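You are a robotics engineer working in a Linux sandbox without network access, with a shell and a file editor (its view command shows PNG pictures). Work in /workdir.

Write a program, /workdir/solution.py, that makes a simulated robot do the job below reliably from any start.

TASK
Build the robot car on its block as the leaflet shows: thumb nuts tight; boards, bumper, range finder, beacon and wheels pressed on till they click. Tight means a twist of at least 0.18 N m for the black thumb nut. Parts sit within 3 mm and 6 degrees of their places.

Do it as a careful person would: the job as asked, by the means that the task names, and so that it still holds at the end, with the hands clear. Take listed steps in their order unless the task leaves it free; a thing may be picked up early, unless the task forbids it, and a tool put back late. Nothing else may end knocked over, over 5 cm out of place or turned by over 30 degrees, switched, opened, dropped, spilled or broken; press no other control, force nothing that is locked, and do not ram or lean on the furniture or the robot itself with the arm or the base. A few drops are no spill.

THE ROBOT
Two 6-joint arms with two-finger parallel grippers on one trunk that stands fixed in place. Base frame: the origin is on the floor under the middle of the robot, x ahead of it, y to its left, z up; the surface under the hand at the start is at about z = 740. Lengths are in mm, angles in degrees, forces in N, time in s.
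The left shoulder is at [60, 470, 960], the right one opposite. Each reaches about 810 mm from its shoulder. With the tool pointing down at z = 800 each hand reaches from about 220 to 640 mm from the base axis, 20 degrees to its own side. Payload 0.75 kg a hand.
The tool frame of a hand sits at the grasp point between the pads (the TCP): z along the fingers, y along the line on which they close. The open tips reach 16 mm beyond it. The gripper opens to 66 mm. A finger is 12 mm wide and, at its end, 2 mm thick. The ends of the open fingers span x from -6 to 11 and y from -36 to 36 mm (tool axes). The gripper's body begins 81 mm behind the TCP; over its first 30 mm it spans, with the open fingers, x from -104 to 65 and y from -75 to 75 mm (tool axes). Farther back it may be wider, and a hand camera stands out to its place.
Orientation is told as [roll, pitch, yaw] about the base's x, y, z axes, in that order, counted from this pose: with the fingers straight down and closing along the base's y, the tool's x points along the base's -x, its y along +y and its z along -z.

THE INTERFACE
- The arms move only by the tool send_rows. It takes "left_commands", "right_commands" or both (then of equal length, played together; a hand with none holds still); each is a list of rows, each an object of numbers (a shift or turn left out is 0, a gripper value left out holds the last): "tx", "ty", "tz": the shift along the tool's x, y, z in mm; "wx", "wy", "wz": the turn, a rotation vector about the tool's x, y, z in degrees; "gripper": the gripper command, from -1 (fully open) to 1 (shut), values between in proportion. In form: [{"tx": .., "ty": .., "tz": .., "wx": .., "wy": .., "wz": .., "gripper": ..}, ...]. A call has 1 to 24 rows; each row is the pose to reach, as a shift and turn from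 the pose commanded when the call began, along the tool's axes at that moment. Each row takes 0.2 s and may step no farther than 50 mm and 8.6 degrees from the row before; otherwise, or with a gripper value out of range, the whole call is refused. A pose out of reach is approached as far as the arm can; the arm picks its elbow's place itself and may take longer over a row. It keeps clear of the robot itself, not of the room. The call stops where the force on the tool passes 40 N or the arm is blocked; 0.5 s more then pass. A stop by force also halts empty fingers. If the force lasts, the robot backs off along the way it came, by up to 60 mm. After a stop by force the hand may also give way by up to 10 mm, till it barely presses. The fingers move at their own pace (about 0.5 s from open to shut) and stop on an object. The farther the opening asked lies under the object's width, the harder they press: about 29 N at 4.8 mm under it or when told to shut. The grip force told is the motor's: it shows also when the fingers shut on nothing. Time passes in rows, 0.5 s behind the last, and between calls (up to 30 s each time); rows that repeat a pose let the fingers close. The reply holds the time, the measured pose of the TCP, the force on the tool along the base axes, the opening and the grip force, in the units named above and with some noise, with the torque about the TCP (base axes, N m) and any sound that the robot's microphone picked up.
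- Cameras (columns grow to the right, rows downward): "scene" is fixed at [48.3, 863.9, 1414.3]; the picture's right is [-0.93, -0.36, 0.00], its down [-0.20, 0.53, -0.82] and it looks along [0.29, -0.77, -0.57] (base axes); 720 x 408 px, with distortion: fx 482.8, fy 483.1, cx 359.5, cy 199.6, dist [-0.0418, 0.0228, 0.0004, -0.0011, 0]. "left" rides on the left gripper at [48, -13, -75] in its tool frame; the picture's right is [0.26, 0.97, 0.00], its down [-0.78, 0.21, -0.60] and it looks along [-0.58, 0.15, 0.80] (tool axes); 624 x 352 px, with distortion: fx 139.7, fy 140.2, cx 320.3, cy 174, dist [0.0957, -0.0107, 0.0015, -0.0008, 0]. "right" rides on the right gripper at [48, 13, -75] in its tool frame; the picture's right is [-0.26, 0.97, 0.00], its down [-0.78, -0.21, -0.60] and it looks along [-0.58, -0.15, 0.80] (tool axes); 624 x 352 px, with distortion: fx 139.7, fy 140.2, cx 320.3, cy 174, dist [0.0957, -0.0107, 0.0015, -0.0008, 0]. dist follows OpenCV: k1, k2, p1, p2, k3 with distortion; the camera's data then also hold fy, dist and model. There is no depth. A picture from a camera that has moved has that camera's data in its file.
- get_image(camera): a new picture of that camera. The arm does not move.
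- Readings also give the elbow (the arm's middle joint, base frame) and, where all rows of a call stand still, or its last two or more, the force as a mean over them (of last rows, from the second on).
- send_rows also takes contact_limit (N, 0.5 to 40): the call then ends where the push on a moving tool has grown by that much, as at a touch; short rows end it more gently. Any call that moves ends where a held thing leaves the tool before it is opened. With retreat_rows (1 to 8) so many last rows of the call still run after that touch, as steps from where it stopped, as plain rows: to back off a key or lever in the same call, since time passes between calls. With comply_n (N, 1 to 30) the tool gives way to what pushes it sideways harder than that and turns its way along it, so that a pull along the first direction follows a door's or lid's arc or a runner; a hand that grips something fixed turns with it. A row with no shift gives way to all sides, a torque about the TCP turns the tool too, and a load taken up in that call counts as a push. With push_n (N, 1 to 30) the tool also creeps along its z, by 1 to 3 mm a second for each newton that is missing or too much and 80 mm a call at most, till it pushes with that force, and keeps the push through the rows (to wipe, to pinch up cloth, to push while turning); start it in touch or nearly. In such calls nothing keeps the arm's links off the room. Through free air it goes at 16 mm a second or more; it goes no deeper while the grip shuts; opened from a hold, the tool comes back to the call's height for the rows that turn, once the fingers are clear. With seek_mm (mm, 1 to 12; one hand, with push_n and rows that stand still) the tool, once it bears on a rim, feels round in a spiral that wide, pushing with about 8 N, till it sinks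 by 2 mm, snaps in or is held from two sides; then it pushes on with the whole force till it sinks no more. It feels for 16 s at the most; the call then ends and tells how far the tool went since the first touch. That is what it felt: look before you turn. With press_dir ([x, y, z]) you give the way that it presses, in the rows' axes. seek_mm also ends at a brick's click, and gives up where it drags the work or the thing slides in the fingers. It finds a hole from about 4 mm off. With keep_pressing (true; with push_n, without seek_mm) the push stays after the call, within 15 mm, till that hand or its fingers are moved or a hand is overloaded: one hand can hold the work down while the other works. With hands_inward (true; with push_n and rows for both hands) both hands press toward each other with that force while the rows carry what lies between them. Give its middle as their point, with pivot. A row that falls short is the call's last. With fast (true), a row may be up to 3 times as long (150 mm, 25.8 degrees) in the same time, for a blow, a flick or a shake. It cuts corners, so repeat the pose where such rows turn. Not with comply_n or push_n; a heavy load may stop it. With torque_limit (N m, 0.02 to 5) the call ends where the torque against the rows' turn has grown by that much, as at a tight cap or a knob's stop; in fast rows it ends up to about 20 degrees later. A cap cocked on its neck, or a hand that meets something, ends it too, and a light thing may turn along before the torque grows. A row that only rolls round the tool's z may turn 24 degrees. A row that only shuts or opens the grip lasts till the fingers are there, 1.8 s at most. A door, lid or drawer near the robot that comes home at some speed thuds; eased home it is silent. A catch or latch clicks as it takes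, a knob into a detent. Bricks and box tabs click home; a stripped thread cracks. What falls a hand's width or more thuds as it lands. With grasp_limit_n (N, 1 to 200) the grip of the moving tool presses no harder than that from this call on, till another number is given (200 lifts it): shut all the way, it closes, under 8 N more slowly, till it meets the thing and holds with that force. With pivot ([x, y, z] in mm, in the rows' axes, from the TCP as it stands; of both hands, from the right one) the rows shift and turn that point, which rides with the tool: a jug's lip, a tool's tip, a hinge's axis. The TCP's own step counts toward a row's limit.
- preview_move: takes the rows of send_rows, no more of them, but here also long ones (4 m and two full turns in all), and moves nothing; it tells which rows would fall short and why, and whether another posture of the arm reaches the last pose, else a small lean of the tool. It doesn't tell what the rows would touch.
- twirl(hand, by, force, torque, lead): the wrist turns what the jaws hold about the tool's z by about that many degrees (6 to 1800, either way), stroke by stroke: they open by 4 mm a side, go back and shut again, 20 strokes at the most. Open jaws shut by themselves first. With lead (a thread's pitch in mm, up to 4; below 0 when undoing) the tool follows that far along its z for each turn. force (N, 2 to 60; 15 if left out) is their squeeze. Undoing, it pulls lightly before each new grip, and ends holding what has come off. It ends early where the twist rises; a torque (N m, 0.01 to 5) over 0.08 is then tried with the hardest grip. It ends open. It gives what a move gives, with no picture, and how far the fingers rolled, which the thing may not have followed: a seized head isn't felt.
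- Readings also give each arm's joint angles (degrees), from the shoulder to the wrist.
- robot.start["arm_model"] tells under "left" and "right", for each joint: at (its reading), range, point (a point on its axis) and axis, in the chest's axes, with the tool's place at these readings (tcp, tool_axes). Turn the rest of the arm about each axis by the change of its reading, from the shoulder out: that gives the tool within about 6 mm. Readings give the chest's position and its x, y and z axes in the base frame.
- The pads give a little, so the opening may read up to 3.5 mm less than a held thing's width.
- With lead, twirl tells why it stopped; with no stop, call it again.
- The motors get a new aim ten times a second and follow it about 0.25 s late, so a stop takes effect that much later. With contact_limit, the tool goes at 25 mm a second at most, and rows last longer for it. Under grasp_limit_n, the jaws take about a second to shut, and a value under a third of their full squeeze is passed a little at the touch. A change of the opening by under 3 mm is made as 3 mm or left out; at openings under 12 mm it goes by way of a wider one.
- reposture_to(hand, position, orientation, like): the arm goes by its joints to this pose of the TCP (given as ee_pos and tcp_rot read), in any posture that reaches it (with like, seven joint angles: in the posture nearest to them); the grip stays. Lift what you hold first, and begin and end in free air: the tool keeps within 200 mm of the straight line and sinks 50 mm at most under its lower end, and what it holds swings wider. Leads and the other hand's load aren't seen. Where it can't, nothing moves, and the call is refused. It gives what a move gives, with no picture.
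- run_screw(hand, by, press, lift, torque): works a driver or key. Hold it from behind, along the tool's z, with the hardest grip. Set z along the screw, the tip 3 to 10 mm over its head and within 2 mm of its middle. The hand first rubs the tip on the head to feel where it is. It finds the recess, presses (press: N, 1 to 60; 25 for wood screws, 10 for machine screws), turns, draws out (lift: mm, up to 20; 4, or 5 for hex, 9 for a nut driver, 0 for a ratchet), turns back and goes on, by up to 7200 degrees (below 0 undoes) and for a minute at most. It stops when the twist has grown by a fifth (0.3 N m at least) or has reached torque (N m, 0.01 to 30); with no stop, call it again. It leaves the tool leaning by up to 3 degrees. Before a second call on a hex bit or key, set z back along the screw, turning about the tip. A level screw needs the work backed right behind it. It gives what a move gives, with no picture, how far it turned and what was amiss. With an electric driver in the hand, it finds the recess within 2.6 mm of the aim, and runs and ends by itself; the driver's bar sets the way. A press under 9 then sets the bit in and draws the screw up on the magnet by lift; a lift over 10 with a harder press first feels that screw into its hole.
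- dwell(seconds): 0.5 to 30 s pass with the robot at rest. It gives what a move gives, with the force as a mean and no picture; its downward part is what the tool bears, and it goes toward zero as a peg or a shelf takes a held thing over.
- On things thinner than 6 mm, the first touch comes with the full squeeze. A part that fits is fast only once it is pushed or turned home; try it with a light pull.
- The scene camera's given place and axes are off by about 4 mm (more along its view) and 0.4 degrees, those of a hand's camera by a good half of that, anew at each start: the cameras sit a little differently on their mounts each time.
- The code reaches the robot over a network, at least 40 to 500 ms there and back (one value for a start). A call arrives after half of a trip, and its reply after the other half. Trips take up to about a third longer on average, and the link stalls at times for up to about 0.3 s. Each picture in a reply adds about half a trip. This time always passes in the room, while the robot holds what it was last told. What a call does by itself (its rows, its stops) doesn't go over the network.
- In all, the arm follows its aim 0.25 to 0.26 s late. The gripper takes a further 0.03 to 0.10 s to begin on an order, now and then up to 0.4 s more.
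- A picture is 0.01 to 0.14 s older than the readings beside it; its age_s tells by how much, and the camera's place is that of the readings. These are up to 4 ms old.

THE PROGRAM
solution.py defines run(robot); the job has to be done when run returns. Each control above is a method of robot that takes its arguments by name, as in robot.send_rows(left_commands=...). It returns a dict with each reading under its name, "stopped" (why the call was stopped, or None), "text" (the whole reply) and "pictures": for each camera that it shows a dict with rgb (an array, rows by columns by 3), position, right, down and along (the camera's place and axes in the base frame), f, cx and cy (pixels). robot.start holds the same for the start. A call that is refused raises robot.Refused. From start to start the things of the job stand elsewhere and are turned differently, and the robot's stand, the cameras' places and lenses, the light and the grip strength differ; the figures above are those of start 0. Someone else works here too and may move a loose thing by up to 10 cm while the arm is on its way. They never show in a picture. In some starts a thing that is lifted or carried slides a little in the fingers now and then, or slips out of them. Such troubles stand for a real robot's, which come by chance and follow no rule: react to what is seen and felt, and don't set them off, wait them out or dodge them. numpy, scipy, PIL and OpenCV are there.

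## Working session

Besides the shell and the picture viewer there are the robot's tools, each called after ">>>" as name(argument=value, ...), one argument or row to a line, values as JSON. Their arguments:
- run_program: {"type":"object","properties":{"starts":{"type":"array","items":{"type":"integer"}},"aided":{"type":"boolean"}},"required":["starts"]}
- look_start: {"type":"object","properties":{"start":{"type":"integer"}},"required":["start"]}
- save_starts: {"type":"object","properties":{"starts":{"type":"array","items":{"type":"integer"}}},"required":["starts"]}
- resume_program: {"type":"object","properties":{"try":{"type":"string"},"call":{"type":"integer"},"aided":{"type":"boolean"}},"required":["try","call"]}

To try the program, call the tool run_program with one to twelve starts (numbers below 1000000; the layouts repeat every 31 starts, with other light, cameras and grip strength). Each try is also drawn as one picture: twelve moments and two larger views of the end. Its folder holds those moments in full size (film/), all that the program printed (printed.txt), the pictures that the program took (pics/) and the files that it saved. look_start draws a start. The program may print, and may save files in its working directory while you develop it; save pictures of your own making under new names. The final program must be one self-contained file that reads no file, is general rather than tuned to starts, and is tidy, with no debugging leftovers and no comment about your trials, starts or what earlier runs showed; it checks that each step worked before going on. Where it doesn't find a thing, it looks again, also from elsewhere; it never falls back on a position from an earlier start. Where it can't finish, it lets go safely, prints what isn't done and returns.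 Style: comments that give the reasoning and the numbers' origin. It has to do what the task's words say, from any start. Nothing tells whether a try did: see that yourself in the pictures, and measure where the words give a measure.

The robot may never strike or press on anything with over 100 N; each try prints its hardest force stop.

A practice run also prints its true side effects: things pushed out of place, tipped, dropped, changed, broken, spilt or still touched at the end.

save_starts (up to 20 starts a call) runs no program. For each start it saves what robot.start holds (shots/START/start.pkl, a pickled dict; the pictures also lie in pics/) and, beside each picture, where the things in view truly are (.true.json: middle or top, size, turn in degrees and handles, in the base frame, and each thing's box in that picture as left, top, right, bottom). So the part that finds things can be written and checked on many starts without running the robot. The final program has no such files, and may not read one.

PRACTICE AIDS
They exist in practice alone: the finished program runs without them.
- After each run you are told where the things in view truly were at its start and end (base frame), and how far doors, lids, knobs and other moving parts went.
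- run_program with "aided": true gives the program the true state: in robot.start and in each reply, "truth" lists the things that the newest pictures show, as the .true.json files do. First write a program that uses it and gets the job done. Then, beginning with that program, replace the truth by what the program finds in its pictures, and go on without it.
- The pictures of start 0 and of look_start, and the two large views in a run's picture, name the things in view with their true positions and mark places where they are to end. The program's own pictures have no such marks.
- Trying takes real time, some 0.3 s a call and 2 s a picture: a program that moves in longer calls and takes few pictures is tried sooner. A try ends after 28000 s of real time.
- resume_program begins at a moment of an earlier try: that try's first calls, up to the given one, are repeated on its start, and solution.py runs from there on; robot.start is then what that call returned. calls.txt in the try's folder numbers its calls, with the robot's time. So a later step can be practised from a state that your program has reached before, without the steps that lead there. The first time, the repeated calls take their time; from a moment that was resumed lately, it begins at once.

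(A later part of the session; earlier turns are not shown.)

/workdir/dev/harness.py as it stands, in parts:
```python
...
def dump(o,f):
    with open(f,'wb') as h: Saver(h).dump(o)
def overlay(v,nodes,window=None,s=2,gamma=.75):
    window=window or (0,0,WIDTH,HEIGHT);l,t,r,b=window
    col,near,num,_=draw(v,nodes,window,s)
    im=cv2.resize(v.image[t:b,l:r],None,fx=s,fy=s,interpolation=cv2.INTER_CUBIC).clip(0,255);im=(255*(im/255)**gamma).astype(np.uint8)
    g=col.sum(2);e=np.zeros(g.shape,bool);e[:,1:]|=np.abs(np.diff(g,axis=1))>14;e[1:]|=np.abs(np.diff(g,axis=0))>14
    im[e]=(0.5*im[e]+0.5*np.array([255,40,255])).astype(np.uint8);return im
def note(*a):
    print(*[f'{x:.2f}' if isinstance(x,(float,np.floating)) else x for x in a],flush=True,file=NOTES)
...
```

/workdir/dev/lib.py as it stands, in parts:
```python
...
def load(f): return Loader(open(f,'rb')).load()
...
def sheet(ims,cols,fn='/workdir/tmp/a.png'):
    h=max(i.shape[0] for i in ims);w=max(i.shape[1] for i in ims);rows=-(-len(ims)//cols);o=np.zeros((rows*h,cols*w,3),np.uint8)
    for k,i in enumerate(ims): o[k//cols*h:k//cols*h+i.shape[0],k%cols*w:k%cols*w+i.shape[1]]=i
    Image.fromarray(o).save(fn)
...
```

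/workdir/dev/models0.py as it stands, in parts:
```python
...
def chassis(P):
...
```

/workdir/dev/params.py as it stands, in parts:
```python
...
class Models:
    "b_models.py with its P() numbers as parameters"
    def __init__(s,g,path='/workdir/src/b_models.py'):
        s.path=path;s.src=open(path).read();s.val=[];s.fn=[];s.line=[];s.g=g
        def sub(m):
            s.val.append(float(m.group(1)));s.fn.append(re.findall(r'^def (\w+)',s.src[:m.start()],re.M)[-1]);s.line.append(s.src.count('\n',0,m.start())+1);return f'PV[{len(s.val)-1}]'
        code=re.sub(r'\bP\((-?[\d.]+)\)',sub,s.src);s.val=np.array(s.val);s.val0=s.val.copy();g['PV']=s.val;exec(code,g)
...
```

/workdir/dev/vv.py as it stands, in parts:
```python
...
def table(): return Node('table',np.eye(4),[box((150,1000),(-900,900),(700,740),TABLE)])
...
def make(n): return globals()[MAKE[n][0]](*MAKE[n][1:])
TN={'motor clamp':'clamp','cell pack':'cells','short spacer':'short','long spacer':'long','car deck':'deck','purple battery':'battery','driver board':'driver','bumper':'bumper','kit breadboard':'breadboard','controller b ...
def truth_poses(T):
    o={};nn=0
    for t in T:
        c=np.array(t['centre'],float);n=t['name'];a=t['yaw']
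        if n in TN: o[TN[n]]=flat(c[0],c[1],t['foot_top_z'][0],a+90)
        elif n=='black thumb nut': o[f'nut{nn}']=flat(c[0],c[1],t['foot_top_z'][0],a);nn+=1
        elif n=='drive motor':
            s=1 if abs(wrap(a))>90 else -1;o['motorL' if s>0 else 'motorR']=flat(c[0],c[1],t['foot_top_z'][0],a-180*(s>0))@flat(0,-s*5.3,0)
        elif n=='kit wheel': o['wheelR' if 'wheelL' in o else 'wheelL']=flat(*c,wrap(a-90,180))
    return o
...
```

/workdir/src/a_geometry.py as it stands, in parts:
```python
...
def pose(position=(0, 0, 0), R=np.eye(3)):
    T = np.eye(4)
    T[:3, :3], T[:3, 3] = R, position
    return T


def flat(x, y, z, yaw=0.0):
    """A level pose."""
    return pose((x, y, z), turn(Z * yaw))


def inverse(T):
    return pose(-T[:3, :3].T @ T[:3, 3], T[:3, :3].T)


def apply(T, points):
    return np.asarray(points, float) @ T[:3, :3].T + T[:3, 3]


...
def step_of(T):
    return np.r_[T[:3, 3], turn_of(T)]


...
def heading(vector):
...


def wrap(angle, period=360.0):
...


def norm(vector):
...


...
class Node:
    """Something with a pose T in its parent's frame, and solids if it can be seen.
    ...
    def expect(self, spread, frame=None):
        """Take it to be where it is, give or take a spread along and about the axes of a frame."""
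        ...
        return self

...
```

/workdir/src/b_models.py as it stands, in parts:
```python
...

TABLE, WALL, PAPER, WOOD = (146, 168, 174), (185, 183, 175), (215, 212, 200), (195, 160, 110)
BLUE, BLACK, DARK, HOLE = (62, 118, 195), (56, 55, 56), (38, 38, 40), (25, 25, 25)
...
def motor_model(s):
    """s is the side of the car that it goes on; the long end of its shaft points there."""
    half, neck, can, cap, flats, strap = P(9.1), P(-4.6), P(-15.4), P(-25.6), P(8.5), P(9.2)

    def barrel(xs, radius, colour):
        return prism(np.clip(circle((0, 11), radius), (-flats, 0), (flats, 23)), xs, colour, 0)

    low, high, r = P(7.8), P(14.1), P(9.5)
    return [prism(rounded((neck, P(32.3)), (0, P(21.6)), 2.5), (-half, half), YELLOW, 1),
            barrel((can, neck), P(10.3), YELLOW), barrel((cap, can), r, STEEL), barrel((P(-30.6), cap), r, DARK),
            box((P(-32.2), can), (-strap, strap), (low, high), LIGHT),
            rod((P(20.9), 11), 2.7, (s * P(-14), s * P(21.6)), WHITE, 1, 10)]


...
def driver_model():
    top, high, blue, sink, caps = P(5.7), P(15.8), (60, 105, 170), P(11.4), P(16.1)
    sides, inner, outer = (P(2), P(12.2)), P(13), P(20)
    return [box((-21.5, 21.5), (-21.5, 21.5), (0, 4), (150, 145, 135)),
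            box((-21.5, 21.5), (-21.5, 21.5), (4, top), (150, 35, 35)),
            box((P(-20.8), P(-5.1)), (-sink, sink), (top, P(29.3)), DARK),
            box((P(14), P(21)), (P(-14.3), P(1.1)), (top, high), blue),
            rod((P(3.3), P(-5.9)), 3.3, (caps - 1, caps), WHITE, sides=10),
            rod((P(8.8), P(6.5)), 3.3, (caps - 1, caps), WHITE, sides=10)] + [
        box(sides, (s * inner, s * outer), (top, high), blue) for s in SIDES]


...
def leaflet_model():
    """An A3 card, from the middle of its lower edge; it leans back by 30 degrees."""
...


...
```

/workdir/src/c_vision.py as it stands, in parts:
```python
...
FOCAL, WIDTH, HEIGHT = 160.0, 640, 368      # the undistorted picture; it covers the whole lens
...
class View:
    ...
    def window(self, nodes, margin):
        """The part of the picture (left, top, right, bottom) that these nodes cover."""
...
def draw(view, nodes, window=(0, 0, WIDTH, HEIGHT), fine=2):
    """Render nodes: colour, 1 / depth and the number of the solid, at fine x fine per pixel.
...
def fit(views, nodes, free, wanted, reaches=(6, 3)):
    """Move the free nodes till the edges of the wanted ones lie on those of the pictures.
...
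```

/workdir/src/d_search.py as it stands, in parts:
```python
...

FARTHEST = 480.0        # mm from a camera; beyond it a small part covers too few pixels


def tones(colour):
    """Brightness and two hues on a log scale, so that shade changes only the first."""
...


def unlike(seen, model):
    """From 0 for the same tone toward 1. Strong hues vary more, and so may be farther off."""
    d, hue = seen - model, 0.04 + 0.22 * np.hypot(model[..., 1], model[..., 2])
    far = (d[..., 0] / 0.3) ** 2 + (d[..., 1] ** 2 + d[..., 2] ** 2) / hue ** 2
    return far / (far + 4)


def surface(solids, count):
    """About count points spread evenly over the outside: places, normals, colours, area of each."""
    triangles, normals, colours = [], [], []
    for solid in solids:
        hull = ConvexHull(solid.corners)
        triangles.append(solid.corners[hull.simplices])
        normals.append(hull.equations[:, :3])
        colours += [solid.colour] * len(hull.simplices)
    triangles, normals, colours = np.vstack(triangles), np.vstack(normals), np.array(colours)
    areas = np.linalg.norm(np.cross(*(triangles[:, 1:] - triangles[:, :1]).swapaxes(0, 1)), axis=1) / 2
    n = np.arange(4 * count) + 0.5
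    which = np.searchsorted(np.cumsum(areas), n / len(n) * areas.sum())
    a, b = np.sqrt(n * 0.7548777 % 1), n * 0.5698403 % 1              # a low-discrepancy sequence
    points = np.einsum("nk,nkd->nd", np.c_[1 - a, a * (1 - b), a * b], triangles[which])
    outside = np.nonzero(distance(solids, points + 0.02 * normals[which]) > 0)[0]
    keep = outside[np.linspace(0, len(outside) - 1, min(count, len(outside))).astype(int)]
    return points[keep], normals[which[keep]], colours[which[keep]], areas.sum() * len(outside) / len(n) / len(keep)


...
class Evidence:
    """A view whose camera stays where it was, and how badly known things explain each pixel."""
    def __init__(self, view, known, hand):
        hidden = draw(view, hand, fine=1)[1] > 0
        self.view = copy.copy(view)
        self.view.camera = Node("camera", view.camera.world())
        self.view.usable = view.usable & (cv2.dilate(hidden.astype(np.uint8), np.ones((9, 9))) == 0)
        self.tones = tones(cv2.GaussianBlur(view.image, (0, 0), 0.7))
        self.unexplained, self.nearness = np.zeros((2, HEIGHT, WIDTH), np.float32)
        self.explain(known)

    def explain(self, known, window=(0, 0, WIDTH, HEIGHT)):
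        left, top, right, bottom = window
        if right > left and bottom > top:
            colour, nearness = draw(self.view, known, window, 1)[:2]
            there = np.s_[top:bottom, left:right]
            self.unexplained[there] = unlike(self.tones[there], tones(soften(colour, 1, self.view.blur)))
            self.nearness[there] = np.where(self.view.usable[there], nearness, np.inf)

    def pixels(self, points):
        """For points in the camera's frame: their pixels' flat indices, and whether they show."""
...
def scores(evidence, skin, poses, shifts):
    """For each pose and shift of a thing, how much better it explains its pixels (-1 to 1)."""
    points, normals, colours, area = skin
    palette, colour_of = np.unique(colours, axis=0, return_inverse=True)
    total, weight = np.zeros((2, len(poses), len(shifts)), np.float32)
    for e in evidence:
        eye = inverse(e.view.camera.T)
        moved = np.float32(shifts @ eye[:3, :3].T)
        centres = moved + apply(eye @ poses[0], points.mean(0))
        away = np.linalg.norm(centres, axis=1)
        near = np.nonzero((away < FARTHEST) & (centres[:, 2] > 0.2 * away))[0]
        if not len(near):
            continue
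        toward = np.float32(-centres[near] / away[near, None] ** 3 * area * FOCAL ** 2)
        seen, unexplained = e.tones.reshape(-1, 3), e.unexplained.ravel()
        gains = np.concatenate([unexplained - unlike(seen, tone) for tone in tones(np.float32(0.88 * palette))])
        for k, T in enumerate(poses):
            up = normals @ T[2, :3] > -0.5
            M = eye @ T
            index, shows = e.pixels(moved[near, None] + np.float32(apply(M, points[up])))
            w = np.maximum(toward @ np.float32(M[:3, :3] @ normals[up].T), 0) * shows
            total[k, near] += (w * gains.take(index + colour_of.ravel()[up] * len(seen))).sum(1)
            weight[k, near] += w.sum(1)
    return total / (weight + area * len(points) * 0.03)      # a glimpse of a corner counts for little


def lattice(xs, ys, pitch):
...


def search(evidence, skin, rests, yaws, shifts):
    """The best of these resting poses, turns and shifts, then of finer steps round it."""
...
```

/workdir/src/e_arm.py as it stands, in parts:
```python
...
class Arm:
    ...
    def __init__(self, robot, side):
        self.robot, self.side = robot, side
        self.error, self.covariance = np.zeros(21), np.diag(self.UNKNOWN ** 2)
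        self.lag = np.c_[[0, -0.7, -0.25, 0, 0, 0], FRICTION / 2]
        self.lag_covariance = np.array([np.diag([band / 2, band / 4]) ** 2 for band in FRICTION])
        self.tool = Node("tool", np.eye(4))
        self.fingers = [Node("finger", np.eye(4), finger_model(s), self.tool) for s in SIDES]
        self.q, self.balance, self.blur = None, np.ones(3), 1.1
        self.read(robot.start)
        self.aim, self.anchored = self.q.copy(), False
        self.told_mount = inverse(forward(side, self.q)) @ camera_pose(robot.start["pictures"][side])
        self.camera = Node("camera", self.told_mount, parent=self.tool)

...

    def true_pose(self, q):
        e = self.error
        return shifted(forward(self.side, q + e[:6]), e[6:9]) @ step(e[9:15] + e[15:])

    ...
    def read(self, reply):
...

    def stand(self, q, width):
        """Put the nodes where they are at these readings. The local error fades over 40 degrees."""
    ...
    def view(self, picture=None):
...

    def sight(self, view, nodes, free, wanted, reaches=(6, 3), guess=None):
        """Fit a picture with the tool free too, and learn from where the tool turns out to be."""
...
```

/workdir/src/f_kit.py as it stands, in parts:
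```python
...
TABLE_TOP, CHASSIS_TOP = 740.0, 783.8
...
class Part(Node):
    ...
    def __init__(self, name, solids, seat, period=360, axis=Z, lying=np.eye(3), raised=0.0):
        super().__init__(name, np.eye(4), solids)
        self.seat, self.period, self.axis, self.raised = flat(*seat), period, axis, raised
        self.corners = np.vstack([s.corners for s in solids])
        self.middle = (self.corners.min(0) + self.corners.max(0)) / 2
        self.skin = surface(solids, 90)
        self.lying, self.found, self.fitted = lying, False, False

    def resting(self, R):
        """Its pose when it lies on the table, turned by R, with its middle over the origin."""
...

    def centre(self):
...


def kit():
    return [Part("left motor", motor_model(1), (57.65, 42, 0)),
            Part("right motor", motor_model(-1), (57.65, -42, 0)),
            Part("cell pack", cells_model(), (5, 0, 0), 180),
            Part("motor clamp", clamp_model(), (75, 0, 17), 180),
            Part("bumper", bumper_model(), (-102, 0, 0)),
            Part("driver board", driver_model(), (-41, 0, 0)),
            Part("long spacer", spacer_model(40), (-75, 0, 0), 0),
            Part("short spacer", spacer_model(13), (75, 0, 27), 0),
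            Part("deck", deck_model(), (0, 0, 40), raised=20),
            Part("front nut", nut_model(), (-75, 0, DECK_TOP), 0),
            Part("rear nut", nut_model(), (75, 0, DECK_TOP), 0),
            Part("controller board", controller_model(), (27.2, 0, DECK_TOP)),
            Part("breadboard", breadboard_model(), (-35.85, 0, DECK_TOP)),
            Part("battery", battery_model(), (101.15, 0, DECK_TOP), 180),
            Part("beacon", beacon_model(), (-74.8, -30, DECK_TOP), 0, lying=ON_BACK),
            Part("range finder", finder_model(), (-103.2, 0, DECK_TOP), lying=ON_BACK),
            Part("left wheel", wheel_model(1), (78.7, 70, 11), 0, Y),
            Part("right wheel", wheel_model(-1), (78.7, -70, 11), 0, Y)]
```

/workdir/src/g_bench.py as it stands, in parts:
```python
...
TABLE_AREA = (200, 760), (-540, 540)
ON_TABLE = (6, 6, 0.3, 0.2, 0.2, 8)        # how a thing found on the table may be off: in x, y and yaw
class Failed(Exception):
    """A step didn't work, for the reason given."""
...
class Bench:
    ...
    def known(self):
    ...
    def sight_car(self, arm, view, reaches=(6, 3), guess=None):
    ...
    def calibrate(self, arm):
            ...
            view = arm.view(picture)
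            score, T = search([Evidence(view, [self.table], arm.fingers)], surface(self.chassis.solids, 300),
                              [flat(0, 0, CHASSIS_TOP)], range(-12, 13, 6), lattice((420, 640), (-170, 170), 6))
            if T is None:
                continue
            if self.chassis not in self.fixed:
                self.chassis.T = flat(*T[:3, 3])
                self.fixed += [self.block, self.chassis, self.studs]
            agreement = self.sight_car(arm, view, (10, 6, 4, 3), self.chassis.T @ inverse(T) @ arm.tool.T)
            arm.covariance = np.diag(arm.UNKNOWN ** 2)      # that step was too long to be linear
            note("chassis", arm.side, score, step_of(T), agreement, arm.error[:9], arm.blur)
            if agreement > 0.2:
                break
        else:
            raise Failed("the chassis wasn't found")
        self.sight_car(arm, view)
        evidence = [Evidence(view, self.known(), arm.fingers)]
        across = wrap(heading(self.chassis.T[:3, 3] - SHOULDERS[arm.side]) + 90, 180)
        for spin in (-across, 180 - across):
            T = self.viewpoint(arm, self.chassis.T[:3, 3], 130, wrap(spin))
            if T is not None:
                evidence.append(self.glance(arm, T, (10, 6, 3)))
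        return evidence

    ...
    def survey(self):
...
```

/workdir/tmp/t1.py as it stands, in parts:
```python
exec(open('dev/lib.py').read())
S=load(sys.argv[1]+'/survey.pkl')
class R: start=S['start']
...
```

View /workdir/tmp/a.png

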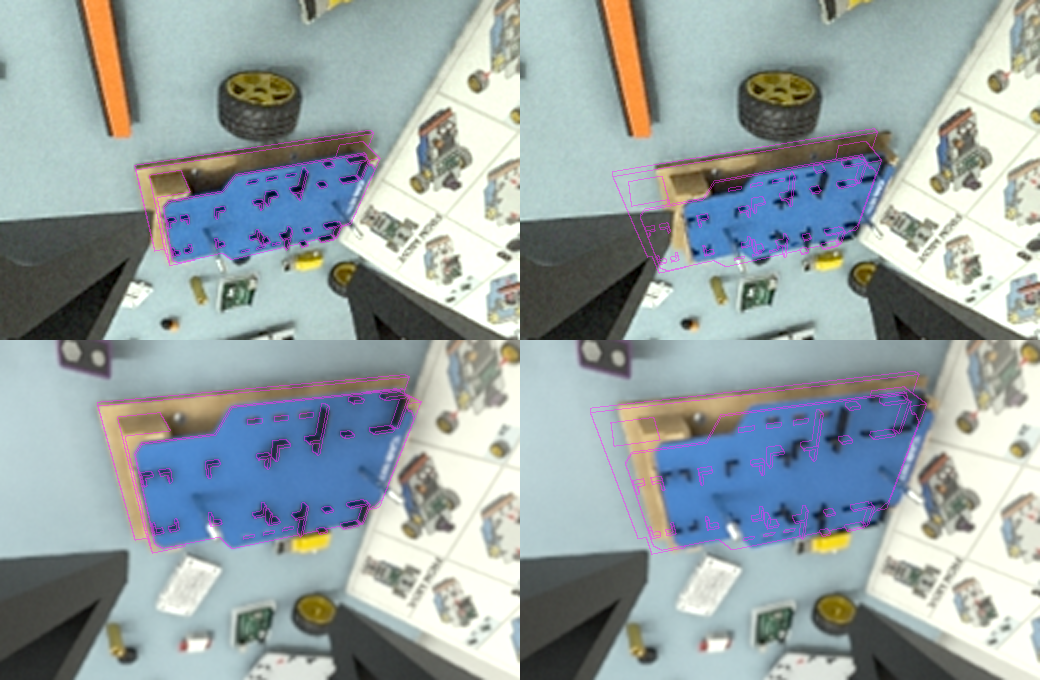

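```bash
cd /workdir; python - <<'E'
s=open('src/g_bench.py').read()
i=s.index('            agreement = self.sight_car(arm, view, (10, 6, 4, 3)');j=s.index('        evidence = [Evidence(view, self.known(), arm.fingers)]')
s=s[:i]+'''            # First by its outline alone: from far off, one guide would be taken for the next.
            outline = [self.block, Node("plate", np.eye(4), self.chassis.solids[:2], self.chassis)]
            arm.sight(view, [self.table] + outline + arm.fingers, [], outline, (20, 20, 14, 10, 6),
                      self.chassis.T @ inverse(T) @ arm.tool.T)
            arm.covariance = np.diag(arm.UNKNOWN ** 2)      # that step was too long to be linear
            agreement = self.sight_car(arm, view, (6, 4, 3))
            note("chassis", arm.side, score, step_of(T), agreement, arm.error[:9], arm.blur)
            if agreement > 0.25:
                break
            arm.forget()
        else:
            raise Failed("the chassis wasn't found")
'''+s[j:]
s+='''
    def place(self, node, T, evidence):
        """Put a thing where the search saw it and fit it to the three nearest pictures that show it."""
        node.T, node.parent = T, None
        others = [n for n in self.known() if n is not node]
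        middle = apply(T, np.vstack([s.corners for s in node.solids]).mean(0))
        ranked = sorted((norm(e.view.camera.T[:3, 3] - middle), i) for i, e in enumerate(evidence)
                        if e.pixels(apply(inverse(e.view.camera.T), middle))[1])
        views = [evidence[i].view for _, i in ranked[:3]]
        node.expect(ON_TABLE, pose(middle))
        return fit(views, others + [node], [node], [node], (5, 3))[node][0]

    def explain(self, node, evidence):
        for e in evidence:
            e.explain(self.known(), e.view.window([node], 4))

    def find(self, part, evidence, shifts, rests=None):
        """Search for a part; returns its score and the pose."""
        yaws = range(0, part.period or 360, 15)
        if part.period == 0 and (part.lying @ part.axis)[2] > 0.9:
            yaws = [0]
        return search(evidence, part.skin, rests or [part.resting(part.lying)], yaws, shifts)

    def find_all(self, evidence):
        """Big things first, so that a small part isn't seen in a corner of a big one."""
        score, T = search(evidence, surface(self.leaflet.solids, 200), [flat(0, 0, TABLE_TOP)], range(-30, 31, 10),
                          lattice((600, 800), (-240, 240), 12))
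        if T is not None:
            note("leaflet", score, self.place(self.leaflet, T, evidence), step_of(T), step_of(self.leaflet.T))
            self.fixed.append(self.leaflet)
            self.explain(self.leaflet, evidence)
        for part in sorted(self.parts, key=lambda p: -p.skin[3] * len(p.skin[0])):
            part.score, T = self.find(part, evidence, lattice(*TABLE_AREA, 4))
            if T is not None:
                part.agreement = self.place(part, T, evidence)
                part.found = True
                self.explain(part, evidence)
'''
open('src/g_bench.py','w').write(s)
s=open('src/e_arm.py').read()
s=s.replace("        self.error, self.covariance = np.zeros(21), np.diag(self.UNKNOWN ** 2)\n","        self.forget()\n")
s=s.replace("    def true_pose(self, q):","    def forget(self):\n        self.error, self.covariance = np.zeros(21), np.diag(self.UNKNOWN ** 2)\n\n    def true_pose(self, q):")
open('src/e_arm.py','w').write(s)
E
cat > dev/det.py <<'E'
exec(open('/workdir/dev/lib.py').read())
TN={'motor clamp':'motor clamp','cell pack':'cell pack','short spacer':'short spacer','long spacer':'long spacer','car deck':'deck','purple battery':'battery','driver board':'driver board','bumper':'bumper','kit breadboard':'breadboard','controller board':'controller board','black thumb nut':'nut','drive motor':'motor','kit wheel':'wheel','range finder':'range finder','beacon':'beacon'}
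def truth(k):
    o=[]
    for f in glob.glob(f'/workdir/shots/{k%31}/pics/*.true.json'):
        t=json.load(open(f));t=t['things'] if isinstance(t,dict) else t
        o+=[(TN[x['name']],np.array(x['centre'],float),x['yaw']) for x in t if x['name'] in TN]
    return o
def reopen(run):
    S=load(run+'/survey.pkl');b=S['bench'];b.parts=kit();ev=[]
    # the evidence pictures are the last ones of each arm
    for side in('right','left'):
        a=b.arms[side=='left'];sh=[x for x in S['shots'] if x[0]==side][-10:]
        for (_,q,w,p) in sh:
            a.stand(q,w);a.tool.T=S['poses'][len(ev)]@inverse(a.camera.T);ev.append(Evidence(a.view(p),b.known(),a.fingers))
    return b,ev
def report(b,k):
    sh=np.mean([a.error[6:9] for a in b.arms],0)*(1,1,0);TT=truth(k);o=[]
    for p in b.parts:
        c=p.centre()-sh;m=[(norm(t[1][:2]-c[:2]),t) for t in TT if p.name.endswith(t[0])];yaw=heading(p.T[:3,1])
        if m: d,t=min(m,key=lambda x:x[0]);e=f'{d:.0f}mm'+(f' {wrap(yaw-90-t[2]-(0 if "motor"==t[0] else 90),p.period):.0f}°' if p.period and p.name!='range finder' else '')
        else: e=f'({c[0]:.0f},{c[1]:.0f})'
        o.append(f'{p.name[:7]} {p.score:.2f}/{getattr(p,"agreement",0):.2f} {e}')
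    print(k,' | '.join(o))
if __name__=='__main__':
  for run in sys.argv[1:]:
    b,ev=reopen(run);t=time.time();b.find_all(ev);print(f'{time.time()-t:.0f}s',end=' ');report(b,int(run.split('start')[1]))
E
python dev/det.py runs/011_start0 runs/012_start{1,2}
```

```text
leaflet 0.19 0.01 [684.  54. 740.   0.   0.  -6.] [688.09  55.17 740.     0.    -0.01  -7.08]
28s 0 left mo 0.34/0.40 4mm -178° | right m 0.31/0.10 13mm 172° | cell pa 0.24/0.50 5mm 0° | motor c 0.00/0.08 351mm -61° | bumper 0.61/0.63 4mm -0° | driver  0.17/0.40 4mm -0° | long sp 0.41/0.60 4mm | short s 0.37/0.35 5mm | deck 0.12/0.58 5mm -0° | front n 0.26/0.76 4mm | rear nu 0.16/0.75 4mm | control -0.00/0.12 272mm -147° | breadbo 0.21/0.47 5mm 0° | battery 0.10/0.50 5mm -0° | beacon 0.30/0.63 (392,-115) | range f 0.21/0.51 (258,-161) | left wh 0.30/0.59 5mm | right w 0.27/0.56 5mm
leaflet 0.17 0.07 [678. -63. 740.   0.   0.   3.] [676.38 -57.77 739.99   0.01  -0.     0.33]
30s 1 left mo 0.31/0.38 1mm -179° | right m 0.28/0.41 1mm -1° | cell pa 0.16/0.46 1mm 0° | motor c 0.01/0.02 124mm 70° | bumper 0.47/0.60 1mm 0° | driver  0.08/0.28 0mm 0° | long sp 0.46/0.43 1mm | short s 0.42/0.59 0mm | deck 0.15/0.62 1mm -0° | front n 0.17/0.71 0mm | rear nu 0.16/0.79 1mm | control 0.07/0.54 1mm 0° | breadbo 0.23/0.35 7mm -0° | battery -0.01/0.52 1mm -1° | beacon 0.30/0.64 (424,-328) | range f 0.14/0.57 (480,-195) | left wh 0.26/0.57 1mm | right w 0.21/0.49 1mm
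leaflet 0.11 0.10 [ 702.  -130.5  740.     0.     0.    10. ] [ 691.07 -129.01  739.98    0.      0.01    6.49]
26s 2 left mo 0.36/0.35 8mm -2° | right m 0.31/0.33 8mm -179° | cell pa 0.18/0.43 2mm -0° | motor c 0.02/0.01 441mm 89° | bumper 0.47/0.23 6mm 180° | driver  0.18/0.37 3mm -0° | long sp 0.43/0.59 2mm | short s 0.33/0.35 3mm | deck 0.10/0.65 2mm 0° | front n 0.25/0.74 2mm | rear nu 0.24/0.67 2mm | control -0.00/0.57 2mm -0° | breadbo 0.13/0.09 395mm 5° | battery 0.13/0.46 2mm -8° | beacon 0.37/0.62 (618,-50) | range f 0.16/0.62 (279,-123) | left wh 0.28/0.57 3mm | right w 0.26/0.54 3mm/workdir/src/d_search.py:73: RuntimeWarning: invalid value encountered in multiply
  return index, (self.nearness.take(index) * (depth - 8) < 1) & (depth > 20)
```

```bash
cd /workdir; cat > tmp/t2.py <<'E'
exec(open('dev/det.py').read().split("if __name__")[0])
import collections
D=collections.defaultdict(list);TB=[];ims=[]
for run in ['runs/011_start0']+[f'runs/012_start{k}' for k in(1,2,3,5,6)]:
    k=int(run.split('start')[1]);b,ev=reopen(run);sh=np.mean([a.error[6:9] for a in b.arms],0)*(1,1,0);TT=truth(k)
    for p in b.parts:
        m=[t for t in TT if p.name.endswith(t[0])]
        if p.name.startswith(('left','front')): m=sorted(m,key=lambda t:-t[1][1])
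        else: m=sorted(m,key=lambda t:t[1][1])
        if not m or p.name in('beacon','range finder'): continue
        t=m[0];yaw=t[2]+(90 if t[0]!='motor' else 180*(p.name[0]=='l'));yaw=wrap(yaw,180) if t[0]=='wheel' else yaw
        p.T=flat(*(t[1]+sh)[:2],0,yaw)@p.resting(p.lying);p.found=True
    for p in b.parts:
        if p.found: b.place(p,p.T,ev)
    dump([p.T if p.found else None for p in b.parts],run+'/true_parts.pkl')
    for e in ev:
        e.explain(b.known());eye=inverse(e.view.camera.T)
        c=apply(eye,lattice((240,660),(-500,500),20)+Z*740);i,s=e.pixels(c);s&=(np.linalg.norm(c,axis=1)<400)&(e.nearness.take(i)*(c[:,2]-3)<1);TB.append(e.tones.reshape(-1,3)[i[s]]-tones(np.float32(TABLE)))
        for p in b.parts:
            if not p.found: continue
            pts,n,col,ar=p.skin;c=apply(eye@p.T,pts);i,s=e.pixels(c);d=np.linalg.norm(c,axis=1);f=-((n@(eye@p.T)[:3,:3].T)*c).sum(1)/d
            for j in np.nonzero(s&(f>.4)&(d<330)&(e.nearness.take(i)*(c[:,2]-3)<1))[0]: D[p.name.split()[-1],tuple(col[j].astype(int).tolist()),'top' if n[j]@p.T[2,:3]>.7 else 'side'].append(e.tones.reshape(-1,3)[i[j]])
    if k==2: ims=[np.hstack([(e.view.image.clip(0,255)*e.view.usable[...,None]).astype(np.uint8)[:230,60:580],np.dstack([(e.unexplained*e.view.usable*255).astype(np.uint8)]*3)[:230,60:580]]) for e in(ev[7],ev[14],ev[19])]
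TB=np.vstack(TB);print('table',np.percentile(TB,[2,16,50,84,98],axis=0).T)
for k,v in sorted(D.items()):
    v=np.array(v);m=np.median(v,0)
    if len(v)>60: print(*k,len(v),m-tones(np.float32(k[1])),np.median(abs(v-m),0)*1.5)
sheet(ims,1)
E
python tmp/t2.py 2>&1 | grep -v Warn
```

```text
table [[-0.52 -0.08  0.08  0.2   0.36]
 [-0.04 -0.03 -0.01  0.    0.07]
 [-0.08 -0.03 -0.02 -0.01  0.01]]
battery (56, 55, 56) top 105 [0.12 0.03 0.  ] [0.38 0.09 0.1 ]
battery (105, 62, 112) side 233 [-0.23 -0.38 -0.31] [0.28 0.08 0.07]
board (32, 80, 55) top 421 [0.26 0.52 0.16] [0.52 0.17 0.09]
board (38, 38, 40) side 94 [-0.28 -0.03 -0.1 ] [0.5  0.29 0.06]
board (38, 38, 40) top 101 [ 0.19 -0.02 -0.08] [0.36 0.1  0.05]
board (150, 35, 35) top 169 [ 0.22 -0.91 -0.01] [0.41 0.34 0.08]
board (225, 225, 220) top 115 [-0.28 -0.06 -0.02] [0.18 0.02 0.02]
breadboard (182, 182, 178) top 433 [ 0.13 -0.01 -0.04] [0.12 0.01 0.01]
breadboard (225, 225, 220) top 236 [ 0.05 -0.03 -0.02] [0.14 0.02 0.02]
bumper (238, 122, 48) top 230 [-0.03 -0.01  0.07] [0.12 0.1  0.24]
clamp (152, 152, 156) top 337 [-0.01 -0.05 -0.05] [0.13 0.02 0.02]
clamp (165, 165, 168) top 120 [ 0.   -0.04 -0.04] [0.07 0.02 0.02]
deck (200, 200, 198) top 505 [ 0.04 -0.03 -0.03] [0.13 0.01 0.01]
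motor (38, 38, 40) top 66 [ 0.56  0.   -0.13] [0.21 0.03 0.04]
motor (165, 163, 162) top 169 [-0.14  0.   -0.14] [0.12 0.04 0.09]
motor (200, 200, 198) side 85 [-0.41 -0.04 -0.08] [0.15 0.02 0.03]
motor (200, 200, 198) top 67 [-0.27 -0.05 -0.06] [0.14 0.03 0.03]
motor (222, 195, 30) side 540 [-0.24 -0.    0.54] [0.28 0.04 0.64]
motor (222, 195, 30) top 662 [ 0.01  0.01 -0.26] [0.28 0.03 0.87]
nut (15, 15, 15) top 61 [ 0.25  0.01 -0.06] [0.27 0.03 0.03]
nut (56, 55, 56) side 275 [-0.36 -0.12 -0.01] [0.3  0.04 0.03]
nut (56, 55, 56) top 1273 [-0.05 -0.04 -0.04] [0.25 0.04 0.02]
pack (38, 38, 40) side 99 [-0.14 -0.07 -0.05] [0.25 0.06 0.04]
pack (38, 38, 40) top 104 [ 0.33  0.04 -0.26] [0.38 0.06 0.13]
pack (205, 192, 160) side 101 [-0.47 -0.05 -0.03] [0.34 0.03 0.05]
pack (205, 192, 160) top 295 [ 0.01 -0.05 -0.03] [0.22 0.03 0.04]
spacer (70, 55, 25) top 121 [ 0.06  0.01 -0.23] [0.57 0.07 0.22]
spacer (160, 135, 60) side 550 [-0.22 -0.12  0.15] [0.14 0.03 0.16]
spacer (160, 135, 60) top 456 [ 0.06 -0.04  0.2 ] [0.25 0.07 0.22]
wheel (66, 64, 66) side 264 [-0.35 -0.03 -0.09] [0.18 0.04 0.06]
wheel (66, 64, 66) top 296 [-0.3  -0.03 -0.08] [0.21 0.02 0.03]
wheel (170, 145, 25) side 290 [-0.5   0.02  0.05] [0.31 0.04 0.44]
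```

View /workdir/tmp/a.png

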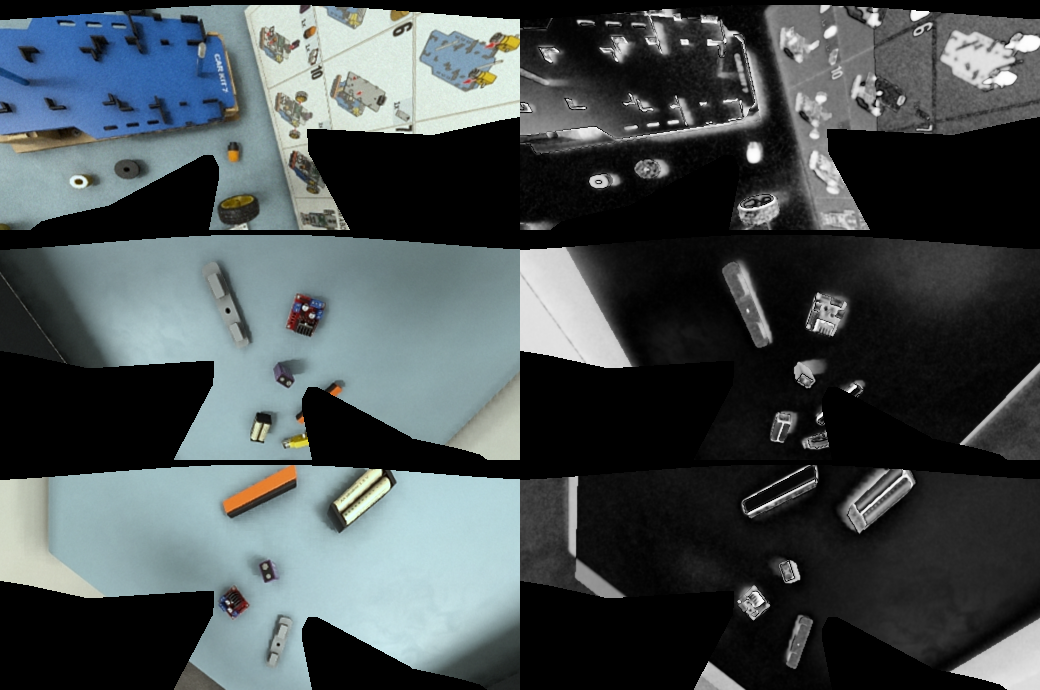

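```bash
cd /workdir; python - <<'E'
s=open('src/d_search.py').read()
i=s.index('def unlike(');j=s.index('def surface(')
s=s[:i]+'''def unlike(seen, model):
    """From 0 for the same tone toward 1. Strong hues vary more, and dark ones are noisier."""
    hue = 0.022 + 0.25 * np.maximum(np.hypot(model[..., 1], model[..., 2]) - 0.14, 0) + 1.5 * np.exp(-model[..., 0])
    d = seen - model
    far = ((d[..., 0] / 0.25) ** 2 + (d[..., 1] ** 2 + d[..., 2] ** 2) / hue ** 2) ** 2
    return far / (far + 50)


'''+s[j:]
s=s.replace("FARTHEST = 480.0 ","FARTHEST = 420.0 ")
s=s.replace('''        self.tones = tones(cv2.GaussianBlur(view.image, (0, 0), 0.7))
        self.unexplained, self.nearness = np.zeros((2, HEIGHT, WIDTH), np.float32)
        self.explain(known)
''','''        colour, nearness = draw(self.view, known, fine=1)[:2]
        bare = self.view.usable & np.all(colour == TABLE, 2) & (nearness > 1 / 300)
        if bare.sum() > 5000:                                  # the exposure differs between pictures
            self.view.image = view.image * np.float32(TABLE / np.median(view.image[bare], 0))
        self.tones = tones(cv2.GaussianBlur(self.view.image, (0, 0), 0.7))
        self.unexplained, self.nearness = np.zeros((2, HEIGHT, WIDTH), np.float32)
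        self.explain(known)
''')
s=s.replace("np.where(self.view.usable[there], nearness, np.inf)","np.where(self.view.usable[there], nearness, 1)")
s=s.replace('''        gains = np.concatenate([unexplained - unlike(seen, tone) for tone in tones(np.float32(0.88 * palette))])
''','''        gains = np.concatenate([unexplained - np.minimum(unlike(seen, tone), ANY_COLOUR)
                                for tone in tones(np.float32(0.88 * palette))])
''')
s=s.replace("too few pixels\n","too few pixels\nANY_COLOUR = 0.65       # the cost of a wrong colour on a part, which has print, shine and blurred detail\n")
open('src/d_search.py','w').write(s)
s=open('tmp/t2.py').read()
s=s.replace("if len(v)>60: print(*k,len(v),m-tones(np.float32(k[1])),np.median(abs(v-m),0)*1.5)","g=m[0]-(m[1]+m[2])/3\n    if len(v)>45: print(*k,len(v),((np.exp([g+m[1],g,g+m[2]])-12)/(1 if k[2]=='top' else .75)).round().astype(int),np.median(abs(v-m),0)*1.5)")
s=s.replace("if not m or p.name in('beacon','range finder'): continue","""if p.name in('beacon','range finder'):
            p.T=None;continue
        if not m: continue""").replace("    dump([p.T","""    for e in ev: e.explain(b.known())
    for p in b.parts:
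        if p.T is None: sc,T=b.find(p,ev,lattice(*TABLE_AREA,4));print(p.name,round(sc,2),round(b.place(p,T,ev),2),end=' ');p.found=True
    dump([p.T""").replace("D[p.name.split()[-1],","D[p.name.replace('left ','').replace('right ','').replace('front ','').replace('rear ','').replace('long ','').replace('short ','')[:6],")
open('tmp/t2.py','w').write(s)
E
python tmp/t2.py 2>&1 | grep -v Warn
```

```text
beacon 0.56 0.63 range finder 0.59 0.53 beacon 0.55 0.65 range finder 0.58 0.15 beacon 0.65 0.6 range finder 0.5 0.62 beacon 0.54 0.67 range finder 0.58 0.07 beacon 0.58 0.59 range finder 0.6 0.09 beacon 0.6 0.7 range finder 0.59 0.08 table [[-0.56 -0.14  0.01  0.09  0.18]
 [-0.03 -0.01 -0.    0.01  0.06]
 [-0.05 -0.    0.    0.01  0.02]]
batter (56, 55, 56) top 105 [61 58 60] [0.36 0.08 0.09]
batter (105, 62, 112) side 233 [83 74 97] [0.18 0.08 0.07]
beacon (56, 55, 56) side 88 [54 56 56] [0.36 0.14 0.07]
beacon (56, 55, 56) top 189 [52 52 50] [0.32 0.11 0.08]
beacon (235, 145, 35) side 147 [212 147  68] [0.32 0.08 0.29]
beacon (235, 145, 35) top 204 [189 127  44] [0.22 0.07 0.45]
breadb (182, 182, 178) top 433 [198 200 192] [0.1  0.01 0.01]
breadb (225, 225, 220) side 47 [156 161 158] [0.28 0.02 0.02]
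breadb (225, 225, 220) top 236 [222 228 222] [0.12 0.02 0.01]
bumper (56, 55, 56) top 58 [69 49 39] [0.32 0.16 0.13]
bumper (238, 122, 48) side 52 [223 111  52] [0.11 0.09 0.25]
bumper (238, 122, 48) top 230 [208 106  46] [0.13 0.1  0.25]
cell p (38, 38, 40) side 99 [37 41 41] [0.2  0.06 0.04]
cell p (38, 38, 40) top 104 [59 56 43] [0.34 0.06 0.13]
cell p (205, 192, 160) side 101 [145 143 117] [0.38 0.03 0.05]
cell p (205, 192, 160) top 295 [186 183 151] [0.23 0.03 0.04]
contro (32, 80, 55) top 421 [61 79 68] [0.5  0.17 0.1 ]
contro (38, 38, 40) side 47 [32 40 35] [0.45 0.14 0.08]
contro (225, 225, 220) side 52 [179 187 182] [0.16 0.03 0.03]
contro (225, 225, 220) top 115 [148 157 154] [0.19 0.02 0.02]
deck (200, 200, 198) top 505 [185 191 188] [0.1  0.01 0.01]
driver (38, 38, 40) side 47 [31 21 21] [0.51 0.28 0.03]
driver (38, 38, 40) top 74 [46 45 44] [0.3  0.07 0.03]
driver (60, 105, 170) top 52 [ 78  93 130] [0.2  0.07 0.11]
driver (150, 35, 35) top 167 [90 61 62] [0.36 0.33 0.08]
motor (38, 38, 40) top 66 [78 77 71] [0.19 0.03 0.04]
motor (165, 163, 162) top 169 [140 136 121] [0.12 0.04 0.07]
motor (200, 200, 198) side 85 [165 171 158] [0.16 0.02 0.02]
motor (200, 200, 198) top 67 [134 141 134] [0.1  0.03 0.04]
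motor (222, 195, 30) side 539 [176 153  44] [0.28 0.04 0.61]
motor (222, 195, 30) top 662 [226 195  21] [0.26 0.03 0.82]
motor  (152, 152, 156) side 49 [82 89 90] [0.32 0.02 0.01]
motor  (152, 152, 156) top 337 [138 144 144] [0.13 0.01 0.01]
motor  (165, 165, 168) top 120 [157 163 162] [0.07 0.01 0.01]
nut (15, 15, 15) top 61 [22 22 21] [0.28 0.03 0.03]
nut (56, 55, 56) side 274 [40 46 48] [0.28 0.04 0.02]
nut (56, 55, 56) top 1272 [47 49 48] [0.2  0.03 0.02]
range  (175, 48, 48) top 94 [146 146 137] [0.42 0.03 0.02]
range  (225, 225, 220) side 50 [222 226 215] [0.17 0.02 0.02]
range  (225, 225, 220) top 188 [214 217 204] [0.11 0.01 0.01]
spacer (70, 55, 25) top 121 [80 62 21] [0.58 0.07 0.2 ]
spacer (160, 135, 60) side 546 [137 130  69] [0.14 0.03 0.16]
spacer (160, 135, 60) top 455 [142 124  71] [0.21 0.06 0.22]
wheel (66, 64, 66) side 264 [53 53 50] [0.17 0.05 0.06]
wheel (66, 64, 66) top 296 [41 41 40] [0.18 0.02 0.02]
wheel (170, 145, 25) side 290 [120  99  14] [0.28 0.04 0.42]
```

```bash
cd /workdir; python - <<'E'
s=open('src/b_models.py').read()
i=s.index('TABLE, WALL');j=s.index('SIDES = ')
s=s[:i]+'''TABLE, WALL, PAPER, WOOD = (150, 168, 176), (185, 183, 175), (235, 233, 222), (195, 160, 110)
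BLUE, BLACK, DARK = (62, 118, 195), (52, 52, 52), (42, 42, 42)
YELLOW, RIM, BRASS, ORANGE, AMBER = (222, 190, 28), (135, 110, 18), (147, 127, 68), (226, 112, 48), (215, 138, 45)
WHITE, LIGHT, GREY, STEEL = (225, 225, 220), (195, 195, 193), (146, 146, 148), (155, 150, 140)
RED, GREEN, PURPLE, CREAM = (165, 48, 48), (52, 76, 62), (88, 72, 100), (195, 186, 155)
'''+s[j:]
s=s.replace("(150, 35, 35)","(115, 48, 48)").replace("(60, 105, 170), P(11.4)","(70, 95, 150), P(11.4)").replace("(66, 64, 66)","(50, 49, 49)").replace("(182, 182, 178)","(200, 200, 195)").replace("(low, high), LIGHT)","(low, high), (165, 165, 160))").replace("(165, 165, 168)","(162, 162, 164)")
open('src/b_models.py','w').write(s)
s=open('src/g_bench.py').read()
i=s.index('        for part in sorted(self.parts, key=')
s=s[:i]+'''        guesses = {}
        while not all(p.found for p in self.parts):
            for part in self.parts:
                if not part.found and part not in guesses:
                    guesses[part] = self.find(part, evidence, lattice(*TABLE_AREA, 5))
            part = max(guesses, key=lambda p: (guesses[p][0] - 0.15) * p.size)
            part.score, T = guesses.pop(part)
            if T is None:
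                break
            part.agreement = self.place(part, T, evidence)
            part.found = True
            self.explain(part, evidence)
            guesses = {p: g for p, g in guesses.items() if g[1] is None
                       or norm(apply(g[1], p.middle) - part.centre()) > (p.size + part.size) / 2}
        for kind in ("motor", "wheel"):                       # each lies on the side that it goes on
            left, right = self.part("left " + kind), self.part("right " + kind)
            if left.centre()[1] < right.centre()[1]:
                left.T, right.T = right.T, left.T
'''
s=s.replace('"""Big things first, so that a small part isn\'t seen in a corner of a big one."""','"""What explains the most comes first, so that no small part is seen in a corner of a big one."""')
open('src/g_bench.py','w').write(s)
s=open('src/f_kit.py').read()
s=s.replace("        self.skin = surface(solids, 90)\n","        self.skin = surface(solids, 90)\n        self.size = np.sqrt(self.skin[3] * len(self.skin[0]))\n")
open('src/f_kit.py','w').write(s)
s=open('dev/det.py').read()
s=s.replace("b.parts=kit();","b.parts=kit();b.table.solids[0].colour=np.float32(TABLE);b.leaflet.solids=leaflet_model();").replace("""wrap(yaw-90-t[2]-(0 if "motor"==t[0] else 90),p.period)""","""wrap(yaw-90-t[2]-(180*(p.name[0]=="l") if "motor"==t[0] else 90),p.period)""")
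s=s.replace("""o.append(f'{p.name[:7]} {p.score:.2f}/{getattr(p,"agreement",0):.2f} {e}')""","""o.append(f'{p.name[:2]+p.name.split()[-1][:3]*(" " in p.name)} {100*p.score:.0f}/{100*getattr(p,"agreement",0):.0f} {e}')""").replace("' | '","'|'").replace("{d:.0f}mm","{d:.0f}")
open('dev/det.py','w').write(s)
E
(python dev/det.py runs/011_start0 runs/012_start{1,2} > tmp/o1.txt 2>&1 &  python dev/det.py runs/012_start{3,5,6} > tmp/o2.txt 2>&1; wait); cat tmp/o1.txt tmp/o2.txt
```

```text
leaflet 0.42 0.01 [675.  15. 740.   0.   0.   0.] [674.16  16.18 740.     0.     0.    -1.72]
32s 0 lemot 63/36 4 3°|rimot 62/42 6 -2°|cepac 59/48 5 0°|mocla 53/40 5 -0°|bu 79/56 4 -0°|drboa 49/48 4 -0°|lospa 66/61 4|shspa 56/34 5|de 63/57 5 -0°|frnut 72/74 4|renut 62/69 4|coboa 43/45 6 -0°|br 77/48 3 -180°|ba 56/52 5 -1°|be 59/57 (392,-115)|rafin 59/53 (258,-161)|lewhe 67/55 5|riwhe 68/56 5
leaflet 0.42 0.03 [636. -42. 740.   0.   0. -13.] [633.04 -41.34 739.99  -0.     0.   -12.75]
36s 1 lemot 63/37 1 0°|rimot 58/35 1 -1°|cepac 58/50 1 0°|mocla 49/30 1 0°|bu 68/57 1 0°|drboa 45/32 0 0°|lospa 69/41 1|shspa 64/57 0|de 59/30 1 180°|frnut 75/71 0|renut 60/73 1|coboa 48/56 1 0°|br 64/54 1 -0°|ba 54/59 1 -0°|be 56/62 (424,-328)|rafin 56/58 (480,-195)|lewhe 67/51 1|riwhe 68/56 1
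leaflet 0.34 0.04 [ 654. -150.  740.    0.    0.    9.] [ 657.15 -150.    739.99   -0.01   -0.      8.91]
34s 2 lemot 61/36 2 1°|rimot 63/36 2 -2°|cepac 57/42 2 -0°|mocla 52/45 2 -0°|bu 73/58 3 -0°|drboa 49/43 3 -0°|lospa 66/58 2|shspa 60/36 3|de 62/63 2 0°|frnut 73/69 2|renut 73/73 2|coboa 39/61 2 -0°|br 64/6 385 158°|ba 52/60 2 -0°|be 70/58 (618,-50)|rafin 56/2 (582,-197)|lewhe 69/56 3|riwhe 62/52 3
leaflet 0.42 0.05 [676.5 -15.  740.    0.    0.  -16. ] [672.83 -15.79 740.    -0.01   0.01 -16.08]
24s 3 lemot 64/38 1 1°|rimot 61/32 1 -1°|cepac 59/44 2 1°|mocla 62/2 723 40°|bu 67/55 1 0°|drboa 50/39 2 -0°|lospa 69/58 1|shspa 69/45 1|de 58/14 288 -112°|frnut 65/18 455|renut 67/73 1|coboa 48/47 1 -0°|br 75/62 0 -0°|ba 48/56 2 -0°|be 60/67 (387,-146)|rafin 50/9 (468,-482)|lewhe 68/54 1|riwhe 64/50 2
leaflet 0.40 0.05 [664.5  45.  740.    0.    0.    0. ] [660.02  47.4  740.01   0.     0.01  -1.36]
36s 5 lemot 63/37 0 2°|rimot 61/28 0 -1°|cepac 66/54 0 -0°|mocla 53/49 1 -0°|bu 54/55 1 0°|drboa 47/42 0 -1°|lospa 64/42 0|shspa 63/60 (560,486)|de 66/62 1 -0°|frnut 74/72 1|renut 52/78 1|coboa 38/5 680 -128°|br 75/48 1 -180°|ba 43/47 0 0°|be 61/57 (412,-52)|rafin 60/57 1|lewhe 71/53 0|riwhe 68/56 1
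leaflet 0.40 0.03 [687.  18. 740.   0.   0.   6.] [687.61  24.74 739.99   0.01  -0.01   3.54]
32s 6 lemot 60/34 3 2°|rimot 63/38 2 -1°|cepac 61/53 2 0°|mocla 56/43 3 -0°|bu 71/56 4 0°|drboa 47/48 3 -1°|lospa 62/65 3|shspa 72/47 3|de 66/62 4 -0°|frnut 57/64 4|renut 55/65 3|coboa 48/48 4 0°|br 74/54 3 -0°|ba 57/64 3 -1°|be 65/65 (525,-235)|rafin 57/63 (344,-132)|lewhe 70/61 3|riwhe 66/61 4
```

```bash
cd /workdir; cat > tmp/t.py <<'E'
exec(open('dev/det.py').read().split("if __name__")[0])
ims=[]
for k,T in((3,flat(673,-16,740,-16)),(1,flat(633,-41,740,-12.7)),(5,flat(660,47,740,-1.4))):
    b,ev=reopen(f'runs/012_start{k}');b.leaflet.T=T
    xs,ys=np.meshgrid(np.arange(1050,50,-4.),np.arange(900,-900,-4.),indexing='ij');P_=np.dstack([xs,ys,xs*0+740]);o=np.zeros(xs.shape+(3,));W=np.zeros(xs.shape)+1e-30
    for e in ev:
        c=apply(inverse(e.view.camera.T),P_);i,s=e.pixels(c);w=s/np.linalg.norm(c,axis=2)**8;o+=w[...,None]*e.view.image.reshape(-1,3)[i];W+=w
    o=(o/W[...,None]).clip(0,255).astype(np.uint8);o[12::25,::5]=255;o[::5,::25]=255
    ims+=[o,overlay(ev[5].view,[b.leaflet,b.chassis],(95,100,545,350),1),overlay(ev[10].view,[b.leaflet,b.chassis],(190,0,640,250),1)]
sheet(ims,3)
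E
python tmp/t.py
```

```text
(no output)
```

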